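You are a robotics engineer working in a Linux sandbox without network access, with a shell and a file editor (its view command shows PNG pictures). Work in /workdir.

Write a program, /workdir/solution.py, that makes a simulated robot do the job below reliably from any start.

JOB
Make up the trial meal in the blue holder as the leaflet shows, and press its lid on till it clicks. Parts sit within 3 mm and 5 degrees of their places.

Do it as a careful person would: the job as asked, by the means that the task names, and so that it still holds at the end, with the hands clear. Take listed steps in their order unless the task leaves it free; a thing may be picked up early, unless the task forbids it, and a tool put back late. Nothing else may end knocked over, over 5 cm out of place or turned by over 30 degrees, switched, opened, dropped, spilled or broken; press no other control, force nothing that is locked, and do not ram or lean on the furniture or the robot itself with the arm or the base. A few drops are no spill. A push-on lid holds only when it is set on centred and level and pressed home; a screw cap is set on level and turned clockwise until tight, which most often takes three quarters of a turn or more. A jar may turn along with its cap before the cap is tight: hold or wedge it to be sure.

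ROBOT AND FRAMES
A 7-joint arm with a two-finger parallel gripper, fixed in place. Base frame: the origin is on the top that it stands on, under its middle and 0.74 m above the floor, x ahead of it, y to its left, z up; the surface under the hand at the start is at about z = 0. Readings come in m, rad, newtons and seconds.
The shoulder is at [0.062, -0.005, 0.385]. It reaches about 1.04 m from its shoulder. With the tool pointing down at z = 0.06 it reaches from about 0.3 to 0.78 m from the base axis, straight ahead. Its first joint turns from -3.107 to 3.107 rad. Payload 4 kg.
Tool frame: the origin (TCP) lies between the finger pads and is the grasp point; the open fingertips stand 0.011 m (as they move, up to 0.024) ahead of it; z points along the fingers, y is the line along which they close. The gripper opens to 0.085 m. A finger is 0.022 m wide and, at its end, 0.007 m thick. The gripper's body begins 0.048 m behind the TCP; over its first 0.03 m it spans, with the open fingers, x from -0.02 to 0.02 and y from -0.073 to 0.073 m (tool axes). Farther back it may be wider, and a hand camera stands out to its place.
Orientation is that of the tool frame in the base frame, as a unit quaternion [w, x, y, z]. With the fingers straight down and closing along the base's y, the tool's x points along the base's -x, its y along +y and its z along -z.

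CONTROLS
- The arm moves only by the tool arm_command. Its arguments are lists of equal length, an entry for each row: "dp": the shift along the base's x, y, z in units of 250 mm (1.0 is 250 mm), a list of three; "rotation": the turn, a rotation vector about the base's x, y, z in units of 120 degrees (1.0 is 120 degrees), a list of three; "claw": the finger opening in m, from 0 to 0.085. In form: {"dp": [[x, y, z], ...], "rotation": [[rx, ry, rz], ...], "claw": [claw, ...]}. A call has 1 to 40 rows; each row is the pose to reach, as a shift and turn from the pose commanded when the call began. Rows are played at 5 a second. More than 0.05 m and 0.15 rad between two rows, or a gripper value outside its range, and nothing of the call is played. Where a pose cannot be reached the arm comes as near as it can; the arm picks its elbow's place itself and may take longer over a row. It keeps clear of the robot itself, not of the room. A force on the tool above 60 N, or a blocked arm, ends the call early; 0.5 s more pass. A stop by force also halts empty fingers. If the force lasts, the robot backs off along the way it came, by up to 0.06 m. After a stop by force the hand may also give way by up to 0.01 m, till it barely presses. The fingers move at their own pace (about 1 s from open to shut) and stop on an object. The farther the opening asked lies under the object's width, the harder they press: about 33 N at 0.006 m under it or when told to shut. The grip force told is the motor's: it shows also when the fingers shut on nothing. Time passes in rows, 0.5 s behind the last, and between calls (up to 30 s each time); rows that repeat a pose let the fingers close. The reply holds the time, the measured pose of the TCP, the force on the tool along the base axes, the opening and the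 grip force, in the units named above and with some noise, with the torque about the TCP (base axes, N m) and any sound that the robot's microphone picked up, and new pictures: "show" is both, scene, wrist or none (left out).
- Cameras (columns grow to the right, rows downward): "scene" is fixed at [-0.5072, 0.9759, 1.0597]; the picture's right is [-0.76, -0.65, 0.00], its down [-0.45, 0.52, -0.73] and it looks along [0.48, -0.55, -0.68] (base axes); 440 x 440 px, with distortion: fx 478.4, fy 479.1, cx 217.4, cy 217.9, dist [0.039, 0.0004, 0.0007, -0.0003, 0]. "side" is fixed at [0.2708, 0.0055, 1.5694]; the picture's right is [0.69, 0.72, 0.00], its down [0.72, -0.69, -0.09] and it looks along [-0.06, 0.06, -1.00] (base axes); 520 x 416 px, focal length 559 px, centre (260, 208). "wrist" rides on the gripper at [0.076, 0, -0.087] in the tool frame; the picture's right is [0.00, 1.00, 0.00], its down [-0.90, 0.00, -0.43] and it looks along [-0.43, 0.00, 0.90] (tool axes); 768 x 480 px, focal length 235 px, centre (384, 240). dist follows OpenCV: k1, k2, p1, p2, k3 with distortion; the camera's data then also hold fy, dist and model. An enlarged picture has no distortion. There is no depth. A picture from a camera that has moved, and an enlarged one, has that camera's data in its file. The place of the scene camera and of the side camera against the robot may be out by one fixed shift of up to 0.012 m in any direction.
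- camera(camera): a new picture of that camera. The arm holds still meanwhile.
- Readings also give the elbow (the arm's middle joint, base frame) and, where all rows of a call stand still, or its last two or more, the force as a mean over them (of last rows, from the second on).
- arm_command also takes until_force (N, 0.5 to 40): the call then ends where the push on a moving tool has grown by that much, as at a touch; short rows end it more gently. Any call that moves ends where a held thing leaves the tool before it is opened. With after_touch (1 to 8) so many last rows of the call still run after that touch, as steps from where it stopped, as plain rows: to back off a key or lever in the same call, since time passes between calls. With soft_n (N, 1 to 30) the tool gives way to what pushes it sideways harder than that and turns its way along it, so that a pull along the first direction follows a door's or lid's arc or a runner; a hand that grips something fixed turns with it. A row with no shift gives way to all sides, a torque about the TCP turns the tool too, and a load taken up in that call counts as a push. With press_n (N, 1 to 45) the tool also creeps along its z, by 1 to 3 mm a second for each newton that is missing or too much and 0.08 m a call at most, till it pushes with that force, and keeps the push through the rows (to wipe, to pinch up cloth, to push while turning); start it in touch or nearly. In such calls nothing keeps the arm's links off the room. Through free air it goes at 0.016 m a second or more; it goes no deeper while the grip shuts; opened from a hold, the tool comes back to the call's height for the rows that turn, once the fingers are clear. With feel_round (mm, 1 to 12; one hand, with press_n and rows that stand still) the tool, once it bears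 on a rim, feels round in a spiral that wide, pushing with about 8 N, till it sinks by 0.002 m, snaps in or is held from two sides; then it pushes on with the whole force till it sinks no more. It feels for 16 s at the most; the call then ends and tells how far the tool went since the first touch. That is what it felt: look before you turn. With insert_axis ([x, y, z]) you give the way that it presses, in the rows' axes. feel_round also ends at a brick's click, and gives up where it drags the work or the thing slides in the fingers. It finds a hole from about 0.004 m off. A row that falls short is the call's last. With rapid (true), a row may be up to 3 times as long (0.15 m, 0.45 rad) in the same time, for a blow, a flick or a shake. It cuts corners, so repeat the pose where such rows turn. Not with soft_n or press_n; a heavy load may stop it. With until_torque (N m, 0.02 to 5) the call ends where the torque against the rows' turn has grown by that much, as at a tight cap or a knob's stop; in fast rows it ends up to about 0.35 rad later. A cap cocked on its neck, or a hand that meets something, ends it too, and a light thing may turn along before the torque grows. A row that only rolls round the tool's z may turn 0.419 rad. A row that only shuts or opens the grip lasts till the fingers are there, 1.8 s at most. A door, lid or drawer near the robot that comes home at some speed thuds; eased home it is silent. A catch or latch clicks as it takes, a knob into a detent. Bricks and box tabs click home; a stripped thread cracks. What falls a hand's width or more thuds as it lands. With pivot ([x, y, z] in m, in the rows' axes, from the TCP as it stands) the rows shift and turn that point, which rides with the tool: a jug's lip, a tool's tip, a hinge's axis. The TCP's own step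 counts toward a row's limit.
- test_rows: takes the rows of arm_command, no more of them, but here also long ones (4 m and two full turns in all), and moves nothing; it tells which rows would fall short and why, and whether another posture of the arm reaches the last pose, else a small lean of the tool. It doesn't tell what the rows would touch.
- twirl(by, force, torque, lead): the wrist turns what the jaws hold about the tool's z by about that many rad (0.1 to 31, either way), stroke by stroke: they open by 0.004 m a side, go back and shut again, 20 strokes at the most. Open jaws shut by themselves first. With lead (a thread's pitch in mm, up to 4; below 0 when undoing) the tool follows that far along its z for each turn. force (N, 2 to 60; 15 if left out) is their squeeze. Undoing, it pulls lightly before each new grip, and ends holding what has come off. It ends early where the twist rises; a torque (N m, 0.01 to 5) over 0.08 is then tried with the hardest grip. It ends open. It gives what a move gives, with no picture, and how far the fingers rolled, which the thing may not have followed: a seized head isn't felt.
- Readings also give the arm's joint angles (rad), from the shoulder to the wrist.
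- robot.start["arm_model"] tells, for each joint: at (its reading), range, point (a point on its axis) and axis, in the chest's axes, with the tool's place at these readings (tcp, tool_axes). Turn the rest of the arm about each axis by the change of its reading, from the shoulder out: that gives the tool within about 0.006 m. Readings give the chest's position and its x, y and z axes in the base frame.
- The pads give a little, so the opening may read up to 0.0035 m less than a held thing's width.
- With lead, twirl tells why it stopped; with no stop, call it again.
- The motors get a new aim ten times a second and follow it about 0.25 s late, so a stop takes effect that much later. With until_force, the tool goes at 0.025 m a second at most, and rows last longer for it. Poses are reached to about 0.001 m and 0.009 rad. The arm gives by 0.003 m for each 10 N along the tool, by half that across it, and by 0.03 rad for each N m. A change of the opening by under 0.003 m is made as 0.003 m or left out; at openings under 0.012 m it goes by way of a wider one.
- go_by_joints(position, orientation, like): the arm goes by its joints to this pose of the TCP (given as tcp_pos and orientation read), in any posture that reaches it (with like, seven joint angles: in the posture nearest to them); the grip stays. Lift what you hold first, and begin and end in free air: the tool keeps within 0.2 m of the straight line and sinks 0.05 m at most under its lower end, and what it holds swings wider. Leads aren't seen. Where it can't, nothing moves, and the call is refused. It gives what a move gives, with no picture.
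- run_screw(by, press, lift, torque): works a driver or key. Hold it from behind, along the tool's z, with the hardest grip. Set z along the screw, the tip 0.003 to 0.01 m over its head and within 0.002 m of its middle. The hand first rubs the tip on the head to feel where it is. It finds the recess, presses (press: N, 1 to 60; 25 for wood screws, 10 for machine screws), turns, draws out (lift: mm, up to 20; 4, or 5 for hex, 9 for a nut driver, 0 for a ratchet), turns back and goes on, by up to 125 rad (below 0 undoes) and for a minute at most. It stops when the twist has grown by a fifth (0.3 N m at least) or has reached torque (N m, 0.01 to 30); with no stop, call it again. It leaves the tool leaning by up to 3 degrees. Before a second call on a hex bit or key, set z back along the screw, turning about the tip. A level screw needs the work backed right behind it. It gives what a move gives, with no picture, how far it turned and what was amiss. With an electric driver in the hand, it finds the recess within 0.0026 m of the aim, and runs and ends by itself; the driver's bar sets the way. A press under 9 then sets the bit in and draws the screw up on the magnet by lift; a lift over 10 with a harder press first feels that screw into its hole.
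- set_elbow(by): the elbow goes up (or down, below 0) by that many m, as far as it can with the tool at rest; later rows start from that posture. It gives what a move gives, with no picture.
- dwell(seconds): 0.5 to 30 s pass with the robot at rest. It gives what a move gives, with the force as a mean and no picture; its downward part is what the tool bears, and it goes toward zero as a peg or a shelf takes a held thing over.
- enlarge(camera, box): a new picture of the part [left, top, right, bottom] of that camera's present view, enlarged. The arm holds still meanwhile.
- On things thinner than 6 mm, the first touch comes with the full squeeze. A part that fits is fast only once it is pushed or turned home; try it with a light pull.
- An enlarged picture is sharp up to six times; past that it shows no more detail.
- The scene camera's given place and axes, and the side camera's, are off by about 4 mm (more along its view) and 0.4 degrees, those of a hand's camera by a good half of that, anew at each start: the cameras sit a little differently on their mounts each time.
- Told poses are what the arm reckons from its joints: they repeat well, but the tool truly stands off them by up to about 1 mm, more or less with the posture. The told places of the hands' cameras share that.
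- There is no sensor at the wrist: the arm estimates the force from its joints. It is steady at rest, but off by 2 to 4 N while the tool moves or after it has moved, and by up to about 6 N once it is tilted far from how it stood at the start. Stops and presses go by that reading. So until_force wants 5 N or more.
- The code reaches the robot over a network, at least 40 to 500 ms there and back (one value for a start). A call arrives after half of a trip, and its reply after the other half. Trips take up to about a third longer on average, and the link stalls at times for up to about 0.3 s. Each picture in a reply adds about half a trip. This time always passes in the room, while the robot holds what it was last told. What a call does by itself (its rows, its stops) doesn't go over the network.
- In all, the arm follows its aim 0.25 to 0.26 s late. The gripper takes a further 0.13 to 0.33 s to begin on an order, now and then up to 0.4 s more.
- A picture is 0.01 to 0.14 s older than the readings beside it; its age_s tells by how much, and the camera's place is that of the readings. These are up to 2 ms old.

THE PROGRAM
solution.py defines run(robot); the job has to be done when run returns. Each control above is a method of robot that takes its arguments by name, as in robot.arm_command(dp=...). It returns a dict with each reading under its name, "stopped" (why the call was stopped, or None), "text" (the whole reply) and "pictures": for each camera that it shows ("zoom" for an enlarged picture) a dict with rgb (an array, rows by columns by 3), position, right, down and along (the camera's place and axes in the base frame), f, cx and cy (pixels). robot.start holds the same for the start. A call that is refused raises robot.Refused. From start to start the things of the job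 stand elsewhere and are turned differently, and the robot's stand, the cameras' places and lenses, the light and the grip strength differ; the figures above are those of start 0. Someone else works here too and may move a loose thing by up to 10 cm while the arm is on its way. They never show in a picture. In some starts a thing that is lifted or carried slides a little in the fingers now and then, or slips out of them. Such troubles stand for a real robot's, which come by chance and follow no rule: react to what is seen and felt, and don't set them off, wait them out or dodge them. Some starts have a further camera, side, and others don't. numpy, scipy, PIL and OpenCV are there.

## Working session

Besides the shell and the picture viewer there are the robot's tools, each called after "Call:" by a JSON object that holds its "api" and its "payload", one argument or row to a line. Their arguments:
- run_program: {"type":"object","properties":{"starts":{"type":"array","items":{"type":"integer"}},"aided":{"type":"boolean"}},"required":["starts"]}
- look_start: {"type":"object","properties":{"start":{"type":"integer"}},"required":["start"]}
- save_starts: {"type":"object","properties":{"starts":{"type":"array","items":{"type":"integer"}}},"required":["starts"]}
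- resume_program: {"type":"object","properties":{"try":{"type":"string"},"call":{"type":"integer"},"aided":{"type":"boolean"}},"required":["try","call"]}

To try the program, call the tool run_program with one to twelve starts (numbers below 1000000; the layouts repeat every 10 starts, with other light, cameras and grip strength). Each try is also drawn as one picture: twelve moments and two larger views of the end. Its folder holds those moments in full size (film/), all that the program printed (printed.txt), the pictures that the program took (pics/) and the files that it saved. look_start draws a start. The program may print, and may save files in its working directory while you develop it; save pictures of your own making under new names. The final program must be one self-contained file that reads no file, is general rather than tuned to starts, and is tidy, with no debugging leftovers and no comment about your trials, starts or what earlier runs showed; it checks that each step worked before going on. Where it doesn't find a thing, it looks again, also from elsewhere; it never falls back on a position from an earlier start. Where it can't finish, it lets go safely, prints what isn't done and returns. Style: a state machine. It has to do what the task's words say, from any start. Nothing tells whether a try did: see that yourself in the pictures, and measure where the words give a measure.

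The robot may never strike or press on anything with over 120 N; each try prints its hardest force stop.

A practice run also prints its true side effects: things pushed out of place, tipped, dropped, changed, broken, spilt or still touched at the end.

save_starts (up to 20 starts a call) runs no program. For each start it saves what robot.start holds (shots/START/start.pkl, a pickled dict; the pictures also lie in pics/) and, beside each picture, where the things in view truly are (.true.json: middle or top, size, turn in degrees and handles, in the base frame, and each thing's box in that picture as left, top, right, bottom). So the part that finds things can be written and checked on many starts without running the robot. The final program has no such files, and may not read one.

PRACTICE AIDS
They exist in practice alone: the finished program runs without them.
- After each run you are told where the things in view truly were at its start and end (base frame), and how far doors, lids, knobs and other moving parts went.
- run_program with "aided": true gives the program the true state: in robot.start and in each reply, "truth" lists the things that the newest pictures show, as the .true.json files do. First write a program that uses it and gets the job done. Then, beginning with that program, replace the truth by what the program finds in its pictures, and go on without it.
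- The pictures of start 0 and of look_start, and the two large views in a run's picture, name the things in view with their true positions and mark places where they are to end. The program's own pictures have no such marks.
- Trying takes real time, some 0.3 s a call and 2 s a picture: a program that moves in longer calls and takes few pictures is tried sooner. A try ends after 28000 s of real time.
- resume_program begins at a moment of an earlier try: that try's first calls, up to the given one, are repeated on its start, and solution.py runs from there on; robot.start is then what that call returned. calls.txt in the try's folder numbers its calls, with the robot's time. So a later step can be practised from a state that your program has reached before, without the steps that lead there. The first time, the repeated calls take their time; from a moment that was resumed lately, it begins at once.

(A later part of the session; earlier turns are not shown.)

```bash
cd /workdir; wc -l src/*; cat src/1_head.py src/2_things.py src/5_motion.py
```

```text
   89 src/1_head.py
  143 src/2_things.py
  220 src/3_vision.py
  316 src/4_find.py
  256 src/5_motion.py
  349 src/6_plan.py
  588 src/7_job.py
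 1961 total
"""Make up the trial meal in the blue holder and press its lid on.

All lengths are in metres.  A pose of the hand is [x, y, z, heading, lean]: the heading points
from the fingers to the hand camera, and a positive lean tips the wrist that way.  A flat thing
has a place [x, y, z, yaw]; the tray's own axes are u (to the right, facing the leaflet) and v
(towards the leaflet).
"""
import itertools
from collections import Counter
from contextlib import suppress
from dataclasses import dataclass, field, replace
from functools import lru_cache

import cv2
import numpy as np
from scipy import ndimage
from scipy.optimize import linear_sum_assignment
from scipy.spatial.transform import Rotation

UP = np.array([0.0, 0.0, 1.0])


# ---------------------------------------------------------------------------------- geometry

def wrap(angle):
    return (angle + np.pi) % (2 * np.pi) - np.pi


def turn(angle):
    return Rotation.from_rotvec(angle * UP).as_matrix()


def put(points, place):
    """Points given in a thing's own axes, in the base frame."""
    return np.asarray(points) @ turn(place[3]).T + place[:3]


def local(points, place):
    """Points given in the base frame, in a thing's own axes."""
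    return (np.asarray(points) - place[:3]) @ turn(place[3])


def raised(poses, by):
    """Poses or places, so much higher."""
    return poses + np.multiply.outer(by, np.eye(np.shape(poses)[-1])[2])


def corners(*layers):
    """Corners of level rectangles, each given as (half length, half width, height)."""
    return np.array([(i * a, j * b, z) for a, b, z in layers
                     for i, j in ((-1, -1), (1, -1), (1, 1), (-1, 1))])


def rings(*layers, count=32):
    """Points on level circles, each given as (radius, height)."""
    angles = np.arange(count) * 2 * np.pi / count
    return np.array([(r * np.cos(a), r * np.sin(a), z) for r, z in layers for a in angles])


def around(centre, half):
    """Corners of a flat box round a point."""
    return corners((half, half, -0.012), (half, half, 0.012)) + centre


def apart(a, b):
    """Distance as seen from above."""
    return np.linalg.norm(np.asarray(a)[..., :2] - np.asarray(b)[..., :2], axis=-1)


class Solid:
    """An obstacle: a box, blown up sideways by a radius and then all round by a skin."""

    def __init__(self, centre, half, axes=np.eye(3), radius=0.0, skin=0.0):
        self.centre, self.half, self.axes = np.array(centre), half, axes
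        self.radius, self.skin = radius, skin
        self.top = centre[2] + np.abs(axes[2]) @ half + skin + radius * (axes[2, 2] < 1)

    @classmethod
    def block(cls, place, u, v, top, margin=0.0):
        """The block that spans the ranges u and v of a thing's axes, up to a height in it."""
        half = (np.ptp(u) / 2, np.ptp(v) / 2, top + margin)
        return cls(put((np.mean(u), np.mean(v), 0), place), half, turn(place[3]), margin)

    def distance(self, points):
        x, y, z = np.moveaxis(np.abs((points - self.centre) @ self.axes) - self.half, -1, 0)
        flat = np.hypot(x.clip(0), y.clip(0)) + np.maximum(x, y).clip(None, 0) - self.radius
        return np.hypot(flat.clip(0), z.clip(0)) + np.maximum(flat, z).clip(None, 0) - self.skin


# ------------------------------------------------------------------------ the things of the job

HOLDER = corners((0.118, 0.074, 0.0), (0.118, 0.074, 0.0207))
HOLDER_FLOOR, HOLDER_TOP = 0.008, 0.023
TRAY = corners((0.101, 0.057, 0.0), (0.107, 0.063, 0.0365), (0.107, 0.063, 0.038))
TRAY_FLOOR, TRAY_RIM, DIVIDER_TOP = 0.004, 0.038, 0.0205
TRAY_INSIDE = (0.099, 0.055)
DIVIDERS = [((0.001, 0.005), (-0.055, 0.055)), ((0.057, 0.061), (-0.055, 0.055)),
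            ((-0.099, 0.001), (-0.017, -0.013))]
LID = corners((0.1105, 0.0665, 0.0), (0.1105, 0.0665, 0.008))
LID_RIM = corners((0.1098, 0.0658, 0.004))      # the middle of the band that its skirt shows as
LID_HANDLE, LID_PLATE, LID_TOP = (0.045, 0.011), 0.009, 0.025
LID_SEAT = 0.031            # height of a closed lid's lower edge over the tray's foot
LEAFLET_WIDTH, LEAFLET_LENGTH, LEAFLET_LEAN = 0.42, 0.30, np.radians(30)
WORK_AREA = (0.64, 0.48)    # how far from the holder, along u and v, parts are looked for
MAT_TOP = 0.01


@dataclass(eq=False)
class Flat:
    """The tray or the lid, as the camera sees it and the fingers take it."""
    name: str
    body: np.ndarray
    signal: str         # the picture signal in which its edges show
    rough: float        # how unevenly they do
    width: float        # of the part that the fingers shut on
    grips: list         # points of that part for the fingertips, each with a heading


FLAT_TRAY = Flat("tray", TRAY, "dark", 0.0005, 0.004,       # taken by a divider
                 [(0.003, 0.003, 0.009, side * np.pi / 2) for side in (1, -1)])
FLAT_LID = Flat("lid", LID_RIM, "line", 0.0008, 0.022,      # taken by its handle
                [(0.007, 0, 0.0125, 0), (-0.007, 0, 0.0125, np.pi)])


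@dataclass(eq=False)
class Food:
    name: str
    signal: str         # the picture signal in which it stands out
    body: np.ndarray    # points on its surface, about the middle of its foot
    squeeze: float      # how much less than its width to ask for: it holds, and leaves no dent
    bites: tuple        # how far under its top the fingertips may take it, the surest first
    bounce: float       # how much a fall speaks against a way to put it down, for each metre
    slots: list         # its places (u, v) in the tray, in an order that leaves the fingers room

    @property
    def on_black(self):
        """The signal in which it stands out from the tray."""
        return "light" if self.signal == "grain" else self.signal

    @property
    def radius(self):
        return self.body[:, 0].max()

    @property
    def height(self):
        return self.body[:, 2].max()


SPHERE = rings(*[(0.015 * np.sin(a), 0.015 - 0.015 * np.cos(a))
                 for a in np.linspace(0, np.pi, 13)], count=24)
PELLET = rings((0.015, 0.0), (0.014, 0.0175), (0.0125, 0.019))
DISC = rings((0.0235, 0.0), (0.0235, 0.022), (0.022, 0.024))
LUMP = rings((0.013, 0.0), (0.0155, 0.003), (0.0155, 0.019), (0.013, 0.022))
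MEATBALL = Food("meatball", "red", SPHERE, 0.0052, (0.020, 0.017, 0.014), 2000,
                [(-0.0823, 0.004), (-0.0823, 0.038), (-0.0157, 0.038),
                 (-0.049, 0.038), (-0.049, 0.004), (-0.0157, 0.004)])
GRAVY = Food("gravy pellet", "red", PELLET, 0.0054, (0.010, 0.0085, 0.007), 900,
             [(-0.0823, -0.036), (-0.0157, -0.036), (-0.049, -0.036)])
RICE = Food("rice portion", "grain", DISC, 0.0044, (0.011, 0.009, 0.007), 900,
            [(0.031, -0.0272), (0.031, 0.0272)])
PEAS = Food("pea portion", "green", LUMP, 0.0023, (0.011, 0.0095, 0.008), 900,
            [(0.080, -0.0363), (0.080, 0.0363), (0.080, 0.0)])
RECIPE = (MEATBALL, GRAVY, RICE, PEAS)      # in the leaflet's order


@dataclass(eq=False)
class Piece:
    """One portion of food where it was last seen; a tilt turns it about its middle."""
    food: Food
    foot: np.ndarray
    score: float = 1.0          # how plainly it showed
    tilt: tuple = (0.0, 0.0)    # rotation vector about the base's x and y
    sure: bool = False          # whether a close look has told what it is
    attempts: int = 0           # how often it has been shoved in vain, or could not be taken

    @property
    def middle(self):
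        return self.foot + UP * self.food.height / 2

    @property
    def axes(self):
        return Rotation.from_rotvec([*self.tilt, 0]).as_matrix()

    @property
    def body(self):
        return (self.food.body - UP * self.food.height / 2) @ self.axes.T + self.middle

    @property
    def top(self):
        body = self.body
        return np.r_[body[body[:, 2] > body[:, 2].max() - 0.002, :2].mean(0), body[:, 2].max()]

    def may_be(self, food):
        return self.food is food or self.food.signal == food.signal and not self.sure

    def solid(self, give=0.0):
        """As an obstacle, which may be counted on to give way sideways by so much."""
        radius, half = self.food.radius - give, self.food.height / 2
        if self.food is MEATBALL:
            return Solid(self.foot, (0, 0, half), skin=radius + 0.0015)
        return Solid(self.middle, (0, 0, half), self.axes, radius, 0.0015)


def walls(place, inside, outside, top, margin):
    (a, b), (c, d) = inside, outside
    spans = [((-c, -a), (-d, d)), ((a, c), (-d, d)), ((-c, c), (-d, -b)), ((-c, c), (b, d))]
    return [Solid.block(place, u, v, top, margin) for u, v in spans]


def holder_solids(place):
    return walls(place, (0.103, 0.059), HOLDER[:, :2].max(0), HOLDER_TOP, 0.002)


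def tray_solids(place):
    return (walls(place, TRAY_INSIDE, TRAY[:, :2].max(0), TRAY_RIM, 0.002)
            + [Solid.block(place, u, v, DIVIDER_TOP, 0.002) for u, v in DIVIDERS]
            + [Solid(place[:3], (*TRAY_INSIDE, TRAY_FLOOR + 0.001), turn(place[3]))])


def lid_solids(place):
    return [Solid(place[:3], (*LID[:, :2].max(0), LID_PLATE + 0.001), turn(place[3]), 0.002),
            Solid(place[:3], (*LID_HANDLE, LID_TOP + 0.002), turn(place[3]), 0.003)]


def leaflet_solids(place):
    axes = turn(place[3]) @ Rotation.from_rotvec([-LEAFLET_LEAN, 0, 0]).as_matrix()
    side = LEAFLET_WIDTH / 2
    board = Solid(place[:3] + axes @ [0, 0.003, LEAFLET_LENGTH / 2],
                  (side, 0.003, LEAFLET_LENGTH / 2 + 0.012), axes, 0.012)
    return [board, Solid.block(place, (-side, side), (0.0, 0.17), 0.006, 0.005)]


# ------------------------------------------------------------------------------------- motion

SHOULDER = np.array([0.06, 0.0, 0.385])
UPPER_ARM, FOREARM, HAND_LENGTH = 0.4208, 0.3143, 0.3095
OPEN = 0.085
STAND = corners((0.11, 0.17, 0.07), (0.11, 0.17, 0.10)) + [0.01, 0.04, 0]
ROBOT = [Solid((0.01, 0.04, 0.085), (0.11, 0.17, 0.021), radius=0.006),     # plate of the stand
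         Solid((0.01, 0.0, 0.0), (0, 0, 0.07), radius=0.115),               # its pedestal
         Solid((0.06, 0.0, 0.2), (0, 0, 0.25), radius=0.07),                # the arm's foot
         Solid((-0.045, 0.175, 0.5), (0, 0, 0.4), radius=0.045)]            # the mast


class Trouble(Exception):
    """A step did not go as it should."""


def tip(width):
    """How far the fingertips stand ahead of the TCP at this opening."""
    return np.sqrt(0.05715 ** 2 - (width / 2 - 0.006) ** 2) - 0.03315


def hand_balls(width):
    """Balls (x, y, z, radius) in tool axes that stand for the hand at this opening."""
    pad, end = width / 2, tip(width)
    finger = [(x, pad + y, end - z, 0.0) for x in np.linspace(-0.011, 0.011, 7)
              for y, z in ((0, 0), (0.0065, 0), (0.0132, 0.010), (0.0132, 0.020))]
    side = finger + [(0, pad + 0.008, end - 0.028, 0.012), (0, pad + 0.020, end - 0.046, 0.016),
                     (0, pad / 2 + 0.036, -0.052, 0.020), (0, 0.050, -0.076, 0.022),
                     (0, 0.018, -0.068, 0.022), (0.045, 0.022, -0.157, 0.038)]
    middle = [(0, 0, -0.112, 0.042), (-0.030, 0, -0.102, 0.030), (0.082, 0, -0.092, 0.021),
              (0.066, 0, -0.120, 0.028), (0, 0, -0.17, 0.05), (0, 0, -0.23, 0.05),
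              (0, 0, -0.30, 0.058)]
    return np.array(side + [(x, -y, z, r) for x, y, z, r in side] + middle)


def hand_axes(poses):
    """The tool's axes, as columns, at these poses."""
    heading, lean = np.asarray(poses)[..., 3], np.asarray(poses)[..., 4]
    ch, sh, cl, sl = np.cos(heading), np.sin(heading), np.cos(lean), np.sin(lean)
    rows = ((ch * cl, sh, -ch * sl), (sh * cl, -ch, -sh * sl), (-sl, 0 * sl, -cl))
    return np.stack([np.stack(row, -1) for row in rows], -2)


def polar(poses):
    """Poses as bearing and distance from the arm's axis, height, roll against the bearing, lean."""
    x, y, z, heading, lean = np.moveaxis(np.asarray(poses), -1, 0)
    bearing = np.arctan2(y, x - SHOULDER[0])
    return np.stack([bearing, np.hypot(y, x - SHOULDER[0]), z, wrap(heading - bearing), lean], -1)


def unpolar(states):
    bearing, distance, z, roll, lean = np.moveaxis(np.asarray(states), -1, 0)
    return np.stack([SHOULDER[0] + distance * np.cos(bearing), distance * np.sin(bearing), z,
                     bearing + roll, lean], -1)


def poses_with(tool_point, targets, headings, leans):
    """All poses, for the given headings and leans, that bring a tool point to a target."""
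    targets = np.reshape(targets, (-1, 3))
    which, heading, lean = (a.ravel() for a in np.meshgrid(range(len(targets)), headings, leans))
    poses = np.c_[targets[which], heading, lean]
    poses[:, :3] -= hand_axes(poses) @ tool_point
    return poses


def posture(poses):
    """Joint angles for these poses with the elbow upright (rough, where the wrist is straight)."""
    axes = hand_axes(poses)
    x, y, z = np.moveaxis(poses[..., :3] - HAND_LENGTH * axes[..., 2] - SHOULDER, -1, 0)
    bearing, span = np.arctan2(y, x), np.sqrt(x * x + y * y + z * z)
    elbow = np.arccos(((span ** 2 - UPPER_ARM ** 2 - FOREARM ** 2)
                       / (2 * UPPER_ARM * FOREARM)).clip(-1, 1))
    shoulder = np.arccos(z / span) - np.arctan2(FOREARM * np.sin(elbow),
                                                UPPER_ARM + FOREARM * np.cos(elbow))

    def turned(a, b, angle):
        cos, sin = np.cos(angle)[..., None], np.sin(angle)[..., None]
        return cos * a + sin * b, cos * b - sin * a

    # The tool's axes as seen from each link in turn.
    outward, aside = turned(axes[..., 0, :], axes[..., 1, :], bearing)
    along, across = turned(axes[..., 2, :], outward, shoulder + elbow)
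    twist = np.arctan(aside[..., 2] * across[..., 2] / (across[..., 2] ** 2 + 0.01))
    across, aside = turned(across, aside, twist)
    wrist = np.arctan2(across[..., 2], along[..., 2])
    roll = np.arctan2(aside[..., 0], -aside[..., 1])
    return np.stack([bearing, shoulder, 0 * bearing, elbow, -twist, wrist, roll], -1)


def reachable(poses, spare=0.0, most_roll=2.8):
    """Whether the arm gets to these poses, with so many radians to spare at its joints."""
    _, _, _, elbow, _, wrist, roll = np.moveaxis(posture(poses), -1, 0)
    return ((elbow > 0.22 + 2 * spare) & (elbow < 2.51 - spare) & (np.abs(wrist) < 2.0 - spare)
            & (np.abs(roll) < most_roll - spare) & (np.abs(polar(poses)[..., 3]) < 2.8 - spare))


def liftable(poses, by):
    """Whether the arm gets to these poses, and straight up from them by so much."""
    return reachable(poses, 0.015) & reachable(raised(poses, by), 0.015)


def clearance(poses, balls, solids):
    """Least distance of the balls, riding with the tool, from the table and the solids."""
    points = poses[..., None, :3] + balls[:, :3] @ np.swapaxes(hand_axes(poses), -1, -2)
    gaps = points[..., 2] - balls[:, 3]
    lowest = gaps.reshape(-1, len(balls)).min(0, initial=np.inf)
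    for solid in solids:
        low = lowest < solid.top + 0.02
        gaps[..., low] = np.minimum(gaps[..., low],
                                    solid.distance(points[..., low, :]) - balls[low, 3])
    return gaps.min(-1)


def rows_through(stations, step=0.036):
    """Poses a row apart along polar stations, with a gentle start and stop."""
    stations = np.array(stations)
    legs = np.diff(stations, axis=0)
    sweep = legs[:, 0] * np.maximum(stations[1:, 1], stations[:-1, 1])
    shifts = np.linalg.norm([sweep, legs[:, 1], legs[:, 2]], axis=0) / step
    turns = np.maximum(np.hypot(legs[:, 0] + legs[:, 3], legs[:, 4]), np.abs(legs[:, 0])) / 0.125
    marks = np.r_[0, np.cumsum(np.maximum(shifts, turns) + 1e-6)]
    count = np.arange(1, np.ceil(marks[-1]) + 3)
    pace = np.minimum(np.minimum(count, count[::-1]) / 3 + 0.1, 1).cumsum()
    return unpolar(np.array([np.interp(pace / pace[-1] * marks[-1], marks, column)
                             for column in stations.T]).T)


def route(start, goal, balls, solids):
    """Rows of the shortest way found from start to goal that keeps the balls off the solids."""
    a, b = polar(start), polar(goal)
    needed = min(0.004, clearance(np.array([start, goal]), balls, solids).min() - 0.001)
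    ways = [[a, b]] + [[a, a + swing, b + swing, b]
                       for swing in np.outer([-0.25, -0.12, 0.12, 0.25], np.eye(5)[0])]
    for distance, rise in itertools.product((None, 0.3, 0.38, 0.48), (0, 0.05, 0.12, 0.22, 0.32)):
        def via(state, roll=None):
            return np.array([state[0], distance or state[1], max(state[2], min(a[2], b[2]) + rise),
                             state[3] if roll is None else roll, state[4]])

        ways += [[a, via(a), b], [a, via(b), b], [a, via((a + b) / 2), b], [a, via(a), via(b), b],
                 [a, via(a, b[3]), b], [a, via(b, a[3]), b], [a, via(a), via(b, a[3]), via(b), b],
                 [a, via(a), via(a, b[3]), via(b), b]]
    for way in sorted(ways, key=lambda way: len(rows_through(way, 0.02))
                      + 60 * max(state[2] for state in way) + len(way)):
        rows = rows_through(way, 0.015)
        if (reachable(rows, most_roll=3.0) | ~reachable(start)).all() \
                and clearance(rows, balls, solids).min() >= needed:
            return rows_through(way)
    return None


class Arm:
    """Plays poses as rows, and keeps track of the pose that is commanded."""

    def __init__(self, robot):
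        self.robot, self.claw, self.reading = robot, OPEN, robot.start
        self.clicked = False    # whether a click has been heard since this was cleared
        self.take_measured()

    def take_measured(self):
        self.at, self.axes = self.tcp, rotation_of(self.reading)

    @property
    def tcp(self):
        return np.array(self.reading["tcp_pos"])

    @property
    def pose(self):
        heading = np.arctan2(self.axes[0, 1], -self.axes[1, 1])
        return np.r_[self.at, heading, np.arcsin(-self.axes[2, 0])]

    @property
    def measured(self):
        return np.r_[self.tcp, self.pose[3:]]

    @property
    def opening(self):
        return self.reading["gripper_width"]

    @property
    def holds(self):
        return self.reading["grip_force"] > 1.0 and self.opening > 0.002

    def play(self, poses, **options):
        """Play the poses; returns why the robot stopped early, or None."""
        poses = np.array(poses)
        while len(poses):
            axes = hand_axes(poses[:40])
            turns = Rotation.from_matrix(axes @ self.axes.T).as_rotvec()
            count = np.r_[np.linalg.norm(turns, axis=1) > 2.8, True].argmax()
            self.reading = self.robot.arm_command(
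                dp=((poses[:count, :3] - self.at) / 0.25).tolist(),
                rotation=(turns[:count] / np.radians(120)).tolist(),
                claw=[float(self.claw)] * count, **options)
            self.at, self.axes, poses = poses[count - 1, :3], axes[count - 1], poses[count:]
            heard = str(self.reading.get("heard"))
            self.clicked |= "snap" in heard or "click" in heard
            if self.reading["stopped"] or "out of reach" in self.reading["text"]:
                self.take_measured()
                return self.reading["stopped"] or "out of reach"
        return None

    def follow(self, rows, exact=False):
        """Play rows through free air, and make sure that the hand has got to the last."""
        goal = rows[-1]
        for _ in range(3):
            stopped = self.play(list(rows) + [goal])
            if stopped:
                raise Trouble(stopped)
            turned = Rotation.from_matrix(rotation_of(self.reading) @ self.axes.T).magnitude()
            miss = max(np.linalg.norm(self.tcp - self.at), turned / 15)
            if miss < (0.0006 if exact else 0.002):
                return
            self.play([goal])
            self.take_measured()
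            rows = self.line(goal)
        if miss > 0.003:
            raise Trouble("the hand does not get to its pose")

    def line(self, goal, step=0.02):
        return rows_through([polar(self.pose), polar(goal)], step)

    def rise(self, by):
        self.follow(self.line(raised(self.pose, by)))

    def touch(self, goal, force=6.0, step=0.005):
        """Go to the goal slowly; returns whether the hand met something on the way."""
        start = self.pose
        count = int(np.linalg.norm(goal[:3] - start[:3]) / step) + 1
        change = np.r_[goal[:3] - start[:3], wrap(goal[3:] - start[3:])]
        stopped = self.play([start + change * k / count for k in range(1, count + 1)],
                            until_force=force)
        if stopped and "left the tool" in stopped:
            raise Trouble(stopped)
        return bool(stopped)

    def grip(self, width):
        """Drive the fingers to this opening; returns the one at which they come to rest."""
        self.claw = width
        for _ in range(3):
            stopped = self.play([self.pose] * 3)
            if not stopped and (self.holds or abs(self.opening - width) < 0.002):
                break
        return self.opening

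    def straighten(self, pose):
        """Go to a pose close by, and get there with the elbow upright and the wrist untwisted."""
        quaternion = np.roll(Rotation.from_matrix(hand_axes(pose)).as_quat(), 1)
        try:
            self.reading = self.robot.go_by_joints(position=pose[:3].tolist(),
                                                   orientation=quaternion.tolist(),
                                                   like=posture(pose).tolist())
        except self.robot.Refused:
            return
        self.take_measured()
```

```bash
cd /workdir; cat src/7_job.py
```

```text
# ------------------------------------------------------------------------------------ the job

CARRY_HEIGHT = 0.058    # of the underside of what is carried
HOVER_HEIGHT = 0.07     # of the empty fingertips between things
TOLERANCE = 0.003
GOOD, FAIR, POOR = 0.0015, 0.0019, 0.0025       # errors of place, by the trouble that they are worth
SWEEP = ((60, -15), (25, -15), (-10, -15), (-45, -15), (-80, -15), (-120, -8),
         (-85, 3), (-35, 3), (15, 3), (50, 3), (80, -3))    # bearings and leans, in degrees
MOST_STEPS, MOST_TROUBLES, MOST_SEARCHES = 500, 30, 4
MOST_SHOVES, MOST_TRIES = 3, 14     # without effect, and in all for one slot


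class Job:
    """A state machine: each state is a method that returns the next one, or None at the end."""

    def __init__(self, robot):
        self.robot, self.arm, self.camera = robot, Arm(robot), Camera(robot.start)
        self.scene = Scene()
        self.seated = self.closed = False
        self.piece = self.slot = None       # the chosen piece, and where it belongs
        self.spot = None        # where in the tray it is let go, or is shoved to
        self.load = self.origin = None      # what the hand holds, and where a tray or lid lay
        self.missed = None      # where the tray or the lid last failed to show under the hand
        self.overview = None    # the latest view of the seated tray
        self.searches, self.tries = 0, Counter()

    # ---- moving and looking

    def way_to(self, goal):
        """Rows that lead to the goal, or None; a twisted arm is first put straight."""
        arm, solids = self.arm, self.scene.solids()
        _, _, swing, _, twist, wrist, _ = arm.reading["joint angles"]
        twisted = abs(twist) > 1.6 or wrist * abs(np.sin(twist)) < -0.1
        if twisted and apart(goal, arm.at) > 0.01:
            arm.play(arm.line(raised(arm.pose, max(0.005, 0.13 - arm.at[2]))))
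            bearing, distance, z, roll, _ = polar(arm.pose)
            upright = unpolar([bearing, max(distance, 0.26), max(z, 0.18), roll, 0])
            free = reachable(upright) and clearance(upright, self.balls(), solids) > 0.02
            arm.straighten(upright if free else arm.pose)
        elif abs(swing) > 0.6 and arm.at[2] > 0.17:
            arm.straighten(arm.pose)
        return route(arm.pose, goal, self.balls(), solids)

    def balls(self):
        balls = hand_balls(max(self.arm.opening, self.arm.claw))
        return balls if self.load is None else np.r_[balls, self.load.balls()]

    def move(self, goal, exact=False):
        rows = self.way_to(goal)
        if rows is None:
            raise Trouble("there is no free way for the hand")
        self.arm.follow(rows, exact)
        if self.load is not None and not self.arm.holds:
            raise Trouble("the hand has lost what it held")

    def descend(self, goal, short=0.0):
        """Go straight down to a pose, or at most so far short of it, feeling for what is there."""
        if self.arm.touch(goal) and self.arm.tcp[2] > goal[2] + short:
            self.scene.blocked.append(goal)
            raise Trouble("the fingers met something on their way down")

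    def let_go(self, width):
        self.arm.grip(width)
        self.load = None
        self.arm.rise(max(0.012, HOVER_HEIGHT + tip(width) - self.arm.at[2]))

    def enlarged(self, box):
        reply = self.robot.enlarge(camera="wrist", box=[int(edge) for edge in box])
        return View(reply["pictures"]["zoom"], self.camera)

    def picture(self, points):
        """An enlarged picture of the hand camera that holds these points."""
        pixels = camera_pixels(self.arm.pose, points)
        return self.enlarged([*pixels.min(0).clip(0, CAMERA_SIZE - 24),
                              *pixels.max(0).clip(24, CAMERA_SIZE)])

    def look(self, points, eye):
        """Bring the camera as near to eye as it gets with the points in sight; take a picture."""
        poses = self.scene.viewpoints(points, eye, self.arm.pose, self.balls())
        for pose in itertools.islice(poses, 5):
            rows = self.way_to(pose)
            if rows is not None:
                self.arm.follow(rows)
                return self.picture(points)
        raise Trouble("there is no place to look from")

    def sweep(self):
        """Pictures of the whole table from high above it."""
        views = []
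        for bearing, lean in np.radians(SWEEP):
            eye = put((0.45, 0, 0.62), [SHOULDER[0], 0, 0, bearing])
            self.move(poses_with(CAMERA_AT, eye, [bearing], [lean])[0])
            views.append(self.enlarged([172, 0, 596, FINGER_ROW]))
        return views

    def loose_on(self, plan, close):
        """The pieces that show on a plan, but for those in the seated tray."""
        return [piece for piece in recognise(find_pieces(plan, close), self.scene.loose)
                if not (self.seated and self.scene.in_holder(piece))]

    def refresh(self, views, centre, half):
        """Bring the list of loose food up to date round a place; returns what shows there."""
        scene = self.scene
        plan = Plan(views, np.r_[centre[:2], 0.024, 0], (half + 0.035,) * 2, 0.0015)
        seen = [piece for piece in self.loose_on(plan, close=True)
                if apart(piece.foot, centre) < half]
        others = [piece for piece in scene.loose if apart(piece.foot, centre) > half - 0.01
                  and all(apart(piece.foot, other.foot) > 0.02 for other in seen)]
        scene.loose = seen + others
        return seen

    def slide(self):
        """How far the piece in the fingers seems to have slid along the pads."""
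        arm, food = self.arm, self.piece.food
        middle = arm.at + arm.axes @ self.load.foot + UP * food.height / 2
        view = self.picture(around(middle, food.radius + 0.016))

        def shape(values):
            return view.tcp + self.load.slid(*values).points() @ view.tool_axes.T

        def between_pads(points):
            return np.abs((points - view.tcp) @ view.tool_axes[:, 1]) < 0.75 * food.radius

        values, fit = fit_body([view], shape, [0.0], stages_for(food.signal),
                               prior=lambda values: values / 0.002, usable=between_pads)
        return values[0] * (fit > 0.4)

    # ---- states: getting to know the table

    def begin(self):
        """Find the holder and the leaflet behind it."""
        scene = self.scene
        self.arm.rise(0.42 - self.arm.at[2])
        views = self.sweep()
        self.camera.white = white_of(views)
        plan = Plan(views, np.array([0.25, 0, 0.018, 0]), (0.55, 0.7), 0.003)
        holder = find_slab(plan, plan.map("blue") > 0.06, HOLDER)
        if holder is None:
            raise Trouble("the holder is not in sight")
        holder[3] += np.pi * (local(SHOULDER, holder)[1] > 0)
        scene.leaflet = find_leaflet(views, holder)
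        if scene.leaflet is None:
            raise Trouble("the leaflet is not in sight")
        close = self.calibrate(holder)
        self.take_stock(views, close=False)
        self.refresh(close, scene.holder[:3], 0.1)
        return self.decide

    def calibrate(self, holder):
        """Find the holder exactly, and with it how the camera sits on the hand."""
        bearing, distance = polar(np.r_[holder, 0])[:2]
        views = []
        for roll in (1.5, -1.5, 0.0):
            self.move(unpolar([bearing, max(distance, 0.24), 0.2, roll, 0]))
            views.append(self.picture(put(HOLDER * [1.15, 1.2, 1], holder)))
        self.arm.grip(0.0)
        fingers = self.enlarged([320, 220, 448, 300])
        self.arm.grip(OPEN)
        holder, fit = fit_holder(views, fingers, holder)
        if fit < 0.5:
            self.camera.error = np.zeros(6)
            raise Trouble("the holder does not show clearly")
        self.scene.holder = holder
        return views

    def take_stock(self, views, close):
        """Map the table from the views; returns the state to go on with."""
        scene = self.scene
        scene.table, plan = (Plan(views, raised(scene.holder, z), WORK_AREA, 0.0025, scene.blinds())
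                             for z in (0.005, 0.024))
        scene.mats, scene.lid = find_mats(scene.table), find_lid(scene.table)
        scene.loose = self.loose_on(plan, close)
        if not self.seated:
            scene.tray = find_slab(plan, plan.map("dark") > 0.72, TRAY)
        return self.inspect if self.seated else self.decide

    def survey(self):
        """Look over the whole table again."""
        return self.take_stock(self.sweep(), close=False)

    def search(self):
        """Look over the table from close by, patch by patch."""
        views = []
        for column, u in enumerate(np.linspace(-0.54, 0.54, 7)):
            for v in np.array([-0.36, -0.18, 0, 0.18, 0.36])[::1 - column % 2 * 2]:
                centre = put((u, v, 0.012), self.scene.holder)
                with suppress(Trouble):
                    if apart(centre, SHOULDER) > 0.12:
                        views.append(self.look(around(centre, 0.11), centre + UP * 0.28))
        return self.take_stock(views, close=True) if views else self.survey

    def seek(self, name):
        """The state that looks for a missing thing, by turns from afar and from close by."""
        self.searches += 1
        print(f"looking for the {name}")
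        if self.searches > MOST_SEARCHES:
            return self.finish
        return self.survey if self.searches % 2 else self.search

    def decide(self):
        """Choose the next step, in the leaflet's order."""
        scene = self.scene
        self.piece = self.slot = None
        if not self.seated:
            self.piece = next(filter(scene.in_holder, scene.loose), None)
            return self.fetch_food if self.piece else self.fetch_tray
        unknown = [piece for piece in scene.inside if not piece.sure]
        if unknown:
            self.piece = max(unknown, key=scene.out_of_place)
            return self.examine
        for food in RECIPE:
            filling = sorted(enumerate(scene.filling(food)), key=lambda item: item[1][1] is None)
            for number, (self.slot, self.piece) in filling:
                step = self.put_right(number) if self.piece else self.choose_piece(food)
                if step:
                    self.tries[food, number] += 1
                    return step
        self.piece = self.slot = None
        return self.fetch_lid

    def choose_piece(self, food):
        """Pieces that are awkward to reach go first, while the tray leaves the hand most room."""
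        stock = [piece for piece in self.scene.loose if piece.may_be(food)]
        if not self.scene.has_room(Piece(food, self.slot), self.slot, 0.005):
            return self.finish
        if not stock:
            return self.seek(food.name)

        def merit(piece):
            plain = (piece.food is food) + 100 * min(piece.score, DOUBTFUL)
            return plain + abs(apart(piece.foot, SHOULDER) - 0.45) - piece.attempts

        self.piece = max(stock, key=merit)
        self.piece.food = food
        return self.fetch_food

    def put_right(self, number):
        """The state that mends the place of the chosen piece in the tray, if one is called for."""
        piece, tries = self.piece, self.tries[self.piece.food, number]
        error = apart(piece.foot, self.slot)
        if error < (GOOD if tries <= MOST_SHOVES else FAIR) or tries > MOST_TRIES:
            return None
        further = 0.0006 * min(piece.attempts, MOST_SHOVES)     # for one that has not followed
        aim = self.slot + (self.slot - piece.foot) * further / error
        shove, stuck = self.scene.shove(piece, aim), piece.attempts > MOST_SHOVES
        step = self.take_out() if error > POOR and (stuck or not shove) else None
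        if shove and not step:
            self.spot, step = aim, self.nudge
        return step

    def take_out(self):
        """The state that takes the chosen piece from the tray, or makes room for that; or None."""
        scene, piece, now = self.scene, self.piece, self.arm.pose
        just_failed = piece.attempts > MOST_SHOVES and piece.attempts % 2 == 0
        if not just_failed and scene.grasp(piece, now, ALL_LEANS):
            return self.fetch_food
        self.spot = scene.staging(piece, now)
        if self.spot is not None:
            return self.nudge
        piece.attempts += MOST_SHOVES
        return self.fetch_food if scene.grasp(piece, now, ALL_LEANS) else None

    # ---- states: the tray

    def still_there(self, flat, place):
        """Whether the tray or the lid, just under the hand, shows at its place."""
        def past_fingers(points):
            return camera_pixels(self.arm.pose, points)[..., 1] < FINGER_ROW

        return rim_shows(self.picture(put(flat.body * 1.15, place)), flat, place, past_fingers)

    def take_flat(self, flat, place, goals):
        """Take the tray or the lid, and note what the hand holds."""
        arm = self.arm
        grasp = self.scene.grasp_flat(flat, place, goals)
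        if grasp is None:
            raise Trouble(f"there is no room for the fingers at the {flat.name}")
        arm.grip(flat.width + 0.024)
        self.move(raised(grasp, HOVER_HEIGHT - 0.012), exact=True)
        found_again = self.missed is not None and apart(self.missed, place) < TOLERANCE
        if not found_again and not self.still_there(flat, place):
            self.missed = place
            raise Trouble(f"the {flat.name} does not show where it was")
        self.descend(grasp)
        if abs(arm.grip(0.0) - flat.width) > 0.003:
            raise Trouble(f"the fingers did not shut on the {flat.name}")
        self.load, self.origin, self.searches = Load.taken(flat.body, place, arm.measured), place, 0

    def lower_flat(self, goal):
        """Lower the tray or the lid onto its goal; returns by how much the hand stopped short."""
        arm, home = self.arm, self.load.pose_for(goal)
        self.move(raised(home, 0.042))
        arm.follow(arm.line(raised(home, 0.026)), exact=True)
        arm.touch(raised(home, -0.005))
        return arm.tcp[2] - home[2]

    def fetch_tray(self):
        scene = self.scene
        if scene.tray is None:
            return self.seek("tray")
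        view = self.look(put(TRAY * [1.2, 1.3, 1], scene.tray), scene.tray[:3] + UP * 0.27)
        tray, fit = fit_flat([view], FLAT_TRAY, scene.tray, (0.015, 0.006, 0.002))
        if fit < 0.7:
            return self.seek("tray")
        scene.tray = tray_way_round([view], tray)
        self.take_flat(FLAT_TRAY, scene.tray, [raised(scene.holder, HOLDER_FLOOR)])
        scene.tray = None
        self.arm.rise(0.05)
        return self.seat_tray

    def seat_tray(self):
        goal = raised(self.scene.holder, HOLDER_FLOOR)
        for _ in range(3):
            if self.lower_flat(goal) < 0.0105:
                self.let_go(0.02)
                self.scene.tray, self.seated = goal, True
                return self.inspect
            self.arm.rise(0.03)
        raise Trouble("the tray does not go into the holder")

    def inspect(self):
        """Look at the tray in the holder and at what lies in it."""
        scene = self.scene
        view = self.look(put(TRAY * [1.25, 1.4, 1], scene.tray), scene.tray[:3] + UP * 0.27)
        tray, fit = fit_flat([view], FLAT_TRAY, scene.tray, (0.005, 0.002))
        if fit < 0.5 or apart(tray, scene.holder) > 0.004:
            self.tries["tray"] += 1
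            self.seated = bool(scene.inside) and self.tries["tray"] < MOST_SEARCHES
            if scene.inside and not self.seated:
                return self.finish
            raise Trouble("the tray does not sit in the holder")
        before, scene.inside = scene.inside, recognise(find_contents([view], tray), scene.inside)
        for piece in scene.inside:
            piece.foot[2] = tray[2] + TRAY_FLOOR
            piece.foot = fit_piece([view], piece, [(piece.food.on_black, 0.005),
                                                   ("colour", 0.0025)]).foot
            old = min(before, key=lambda other: apart(other.foot, piece.foot), default=piece)
            piece.sure &= apart(old.foot, piece.foot) < 0.006
            piece.attempts = old.attempts * (apart(old.foot, piece.foot) < 0.012)
        scene.tray, self.overview = tray, view
        return self.decide

    def examine(self):
        """Find from all sides what an unexpected piece in the tray is, and how it lies."""
        scene, piece, views = self.scene, self.piece, [self.overview]
        for offset in rings((0.06, 0.19), count=4):
            with suppress(Trouble):
                views.append(self.look(around(piece.foot + UP * 0.025, piece.food.radius + 0.03),
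                                       put(offset, np.r_[piece.foot, scene.tray[3]])))
        sight = views[0].eye - piece.middle
        feet = piece.foot + np.outer([0.002, 0.016, 0.03], sight / sight[2])
        found = identify(views, piece, feet, piece.foot[2:], stages_for(piece.food.on_black))
        piece.food, piece.foot, piece.tilt = found.food, found.foot, found.tilt
        piece.sure = scene.lies_flat(piece)
        if found.score < 0.25:      # a glint on the tray, not a piece
            scene.inside.remove(piece)
        if piece.sure or piece not in scene.inside:
            return self.decide
        self.tries["strays"] += 1
        return self.tries["strays"] < 2 * MOST_TRIES and self.take_out() or self.finish

    # ---- states: the food

    def plan_grasp(self):
        """Choose where in the tray the piece is let go, if it can go there, and how to take it."""
        scene, piece, now = self.scene, self.piece, self.arm.pose
        if self.slot is not None and not np.any(piece.tilt):
            self.spot = scene.landing(piece, self.slot)
            grasp = scene.grasp(piece, now, LEANS, self.spot)
            if grasp:
                return grasp
        self.spot, grasp = None, scene.grasp(piece, now, ALL_LEANS)
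        if not grasp:
            raise Trouble(f"there is no room for the fingers at a {piece.food.name}")
        return grasp

    def measure(self, views):
        """Find from two views what the chosen piece on the table is, and just how it lies."""
        piece = self.piece
        if not shows(views[-1], piece):
            raise Trouble(f"a {piece.food.name} is not where it was")
        levels = [HOLDER_FLOOR] if self.scene.in_holder(piece) else [0, MAT_TOP]
        found = identify(views, piece, [piece.foot], levels, stages_for(piece.food.signal))
        if found.score < 0.45:
            raise Trouble(f"a {piece.food.name} does not show clearly")
        piece.food, piece.foot, piece.tilt, piece.sure = found.food, found.foot, found.tilt, True

    def fetch_food(self):
        """Take the chosen piece; one on the table is first looked at from two places."""
        arm, scene, piece, food = self.arm, self.scene, self.piece, self.piece.food
        on_table = piece in scene.loose
        if on_table:
            first = self.look(around(piece.middle, 0.045), piece.foot + UP * 0.2)
            seen = [near for near in self.refresh([first], piece.foot, 0.06) if near.may_be(food)]
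            if not seen:
                missed = piece.score > DOUBTFUL and self.seated
                return self.seek(food.name) if missed else self.decide
            piece = self.piece = min(seen, key=lambda other: apart(other.foot, piece.foot))
            piece.food, piece.foot[2] = food, MAT_TOP / 2
            piece.foot = fit_piece([first], piece, stages_for(food.signal)).foot
        grasp, width, arm.claw = self.plan_grasp()
        for _ in range(3):
            hover = raised(grasp, max(0.04, HOVER_HEIGHT + tip(arm.claw) - grasp[2]))
            self.move(hover)
            if not on_table:
                break
            self.measure([first, self.picture(around(piece.middle, food.radius + 0.014))])
            if piece.food is not food:
                return self.decide
            grasp, width, arm.claw = self.plan_grasp()
            if np.abs(wrap(grasp[3:] - hover[3:])).max() < 0.3:
                break
        self.move(raised(grasp, food.height + 0.005 if on_table else 0.035), exact=True)
        self.descend(grasp, 0.005 * (not on_table and piece.attempts > MOST_SHOVES))
        arm.grip(width - food.squeeze)
        if not arm.holds:
            raise Trouble(f"the fingers did not shut on a {food.name}")
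        for pieces in (scene.loose, scene.inside):
            pieces[:] = [other for other in pieces if other is not piece]
        self.load = Load.taken(piece.body - piece.foot, np.r_[piece.foot, 0], arm.measured)
        self.load.foot[1], self.searches = 0, 0     # the fingers have centred it
        arm.rise(max(0.02, CARRY_HEIGHT - piece.body[:, 2].min()))
        if self.spot is not None:
            return self.place_food
        self.load = self.load.leaning(righting(piece, grasp)[0])
        return self.put_aside

    def carry_food(self, spot):
        """Bring the piece over a spot; returns the pose at which to let it go, and its cost."""
        release, cost = self.scene.release(self.piece, self.load, spot)
        if not np.isfinite(cost):
            raise Trouble("there is no room to let go")
        foot = release[:3] + hand_axes(release) @ self.load.foot
        self.move(raised(release, max(0.012, CARRY_HEIGHT - foot[2])), exact=True)
        return release

    def place_food(self):
        """Put the piece into the tray; one that has slid in the fingers is first taken anew."""
        arm, scene, food = self.arm, self.scene, self.piece.food
        release = self.carry_food(self.spot)
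        slide = self.slide()
        if abs(slide) > 0.0022:
            return self.put_aside
        self.load = self.load.slid(slide / 2)
        release[:3] -= hand_axes(release)[:, 0] * slide / 2
        arm.touch(release)
        self.let_go(2 * food.radius + LET_GO)
        scene.inside.append(Piece(food, self.spot, sure=True))
        return self.inspect

    def put_aside(self):
        """Set down on the table whatever the hand holds."""
        arm, scene, piece = self.arm, self.scene, self.piece
        if piece is None:
            home = self.load.pose_for(self.origin)
            self.move(raised(home, 0.05))
            arm.touch(raised(home, -0.005))
            self.let_go(0.045)
            return self.survey
        spot = scene.free_spot(piece.food.radius)
        arm.touch(self.carry_food(spot))
        self.let_go(2 * piece.food.radius + 0.012)
        scene.loose.append(Piece(piece.food, spot, sure=True))
        return self.inspect if self.seated else self.decide

    def nudge(self):
        """Shift the chosen piece to its spot without lifting it."""
        arm = self.arm
        first, last, away, width = self.scene.shove(self.piece, self.spot)
        arm.grip(width)
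        self.move(raised(first, HOVER_HEIGHT + tip(width) - first[2]))
        arm.follow(arm.line(raised(first, 0.028)), exact=True)
        self.descend(raised(first, 0.004))
        arm.play(raised(first, [0.002, 0.001, 0, 0]))
        arm.touch(last, 8.0, 0.0015)
        self.piece.attempts += 1
        moved = replace(self.piece, foot=self.spot)
        if self.slot is not None and apart(self.spot, self.slot) < TOLERANCE:
            moved.attempts = 0
        self.scene.inside.append(moved)     # the next look tells which of the two it is
        arm.play(raised(away, [0, 0, 0.001, 0.003, 0.008]))
        self.let_go(width)
        return self.inspect

    # ---- states: the lid

    def fetch_lid(self):
        scene = self.scene
        if scene.lid is None:
            return self.seek("lid")
        points = put(LID_RIM * [1.2, 1.3, 1], scene.lid)
        views = [self.look(points, put((u, 0, 0.27), scene.lid)) for u in (0.06, -0.06)]
        lid, fit = fit_flat(views, FLAT_LID, scene.lid, (0.012, 0.006))
        if fit < 0.5:
            return self.seek("lid")
        scene.lid = lid
        goals = [raised(scene.tray, LID_SEAT) + [0, 0, 0, yaw] for yaw in (0, np.pi)]
        self.take_flat(FLAT_LID, lid, goals)
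        scene.lid = None
        self.arm.rise(0.06)
        return self.press_lid

    def press_lid(self):
        """Press the lid till it clicks; one that stays up on the rim is set on anew."""
        arm, scene = self.arm, self.scene
        goals = [raised(scene.tray, LID_SEAT) + [0, 0, 0, yaw] for yaw in (0, np.pi)]
        goal = min(goals, key=lambda goal: strain(self.load.pose_for(goal))
                   + 9 * ~reachable(self.load.pose_for(goal)))
        arm.clicked = down = False
        for force in (20, 25, 30):
            if not down and self.lower_flat(goal) > 0.018:
                raise Trouble("something is in the way of the lid")
            arm.touch(raised(arm.pose, -0.015), force, 0.002)
            if not arm.clicked:     # it bears on the rim: feel round for where it sinks
                arm.play([arm.pose] * 10, press_n=force, feel_round=4, insert_axis=[0, 0, -1])
                arm.take_measured()
            down = arm.tcp[2] - self.load.pose_for(goal)[2] < 0.003
            if arm.clicked:
                break
            if not down:
                arm.rise(0.03)
        if not (arm.clicked or down):
            raise Trouble("the lid does not go on")
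        self.let_go(0.045)
        scene.lid = goal
        return self.check_lid

    def check_lid(self):
        """See that the lid, with the hand off it, sits squarely on the tray."""
        scene = self.scene
        view = self.look(put(LID_RIM * [1.2, 1.3, 1], scene.lid), scene.lid[:3] + UP * 0.25)
        lid, fit = fit_flat([view], FLAT_LID, scene.lid, (0.006, 0.004))
        self.closed = self.arm.clicked and fit > 0.4 and apart(lid, scene.tray) < TOLERANCE
        return self.finish

    # ---- states: trouble, and the end

    def recover(self):
        """Get the hand clear and empty, and look at the table anew."""
        arm = self.arm
        if self.load is not None and arm.holds:
            arm.play(arm.line(raised(arm.pose, 0.02)))
            return self.put_aside
        if self.piece:
            self.piece.attempts += 1
        if self.load is not None or arm.holds:
            arm.grip(min(arm.opening + 0.009, OPEN))
        self.load = None
        arm.play(arm.line(raised(arm.pose, max(0.01, 0.12 - arm.at[2]))))
        return self.begin if self.scene.holder is None else self.survey

    def finish(self):
        """Let go of anything held, and tell what is not done."""
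        arm = self.arm
        if self.load is not None and arm.holds:
            with suppress(Trouble):
                arm.touch(raised(arm.pose, 0.015 - arm.at[2]))
            arm.grip(min(arm.opening + 0.01, OPEN))
        arm.play(arm.line(raised(arm.pose, max(0.0, 0.16 - arm.at[2]))))
        self.report()

    def report(self):
        undone = [] if self.seated else ["the tray is not in the holder with the meal in it"]
        for food in RECIPE if self.seated else ():
            for slot, piece in self.scene.filling(food):
                if piece is None:
                    undone.append(f"a {food.name} is missing")
                elif apart(piece.foot, slot) > TOLERANCE:
                    undone.append(f"a {food.name} lies {1000 * apart(piece.foot, slot):.1f} mm off")
        if not self.closed:
            undone.append("the lid is not pressed home")
        print(f"Not done: {'; '.join(undone)}." if undone else "The meal is made up and closed.")


def run(robot):
    job = Job(robot)
    state, troubles, steps = job.begin, 0, 0
    while state is not None:
        steps += 1
        if troubles >= MOST_TROUBLES or steps > MOST_STEPS:
            state = job.finish
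        try:
            state = state()
        except (Trouble, robot.Refused) as trouble:
            print(f"{state.__name__}: {trouble}")
            if state == job.finish:
                return job.report()
            state, troubles = job.recover, troubles + 1
```

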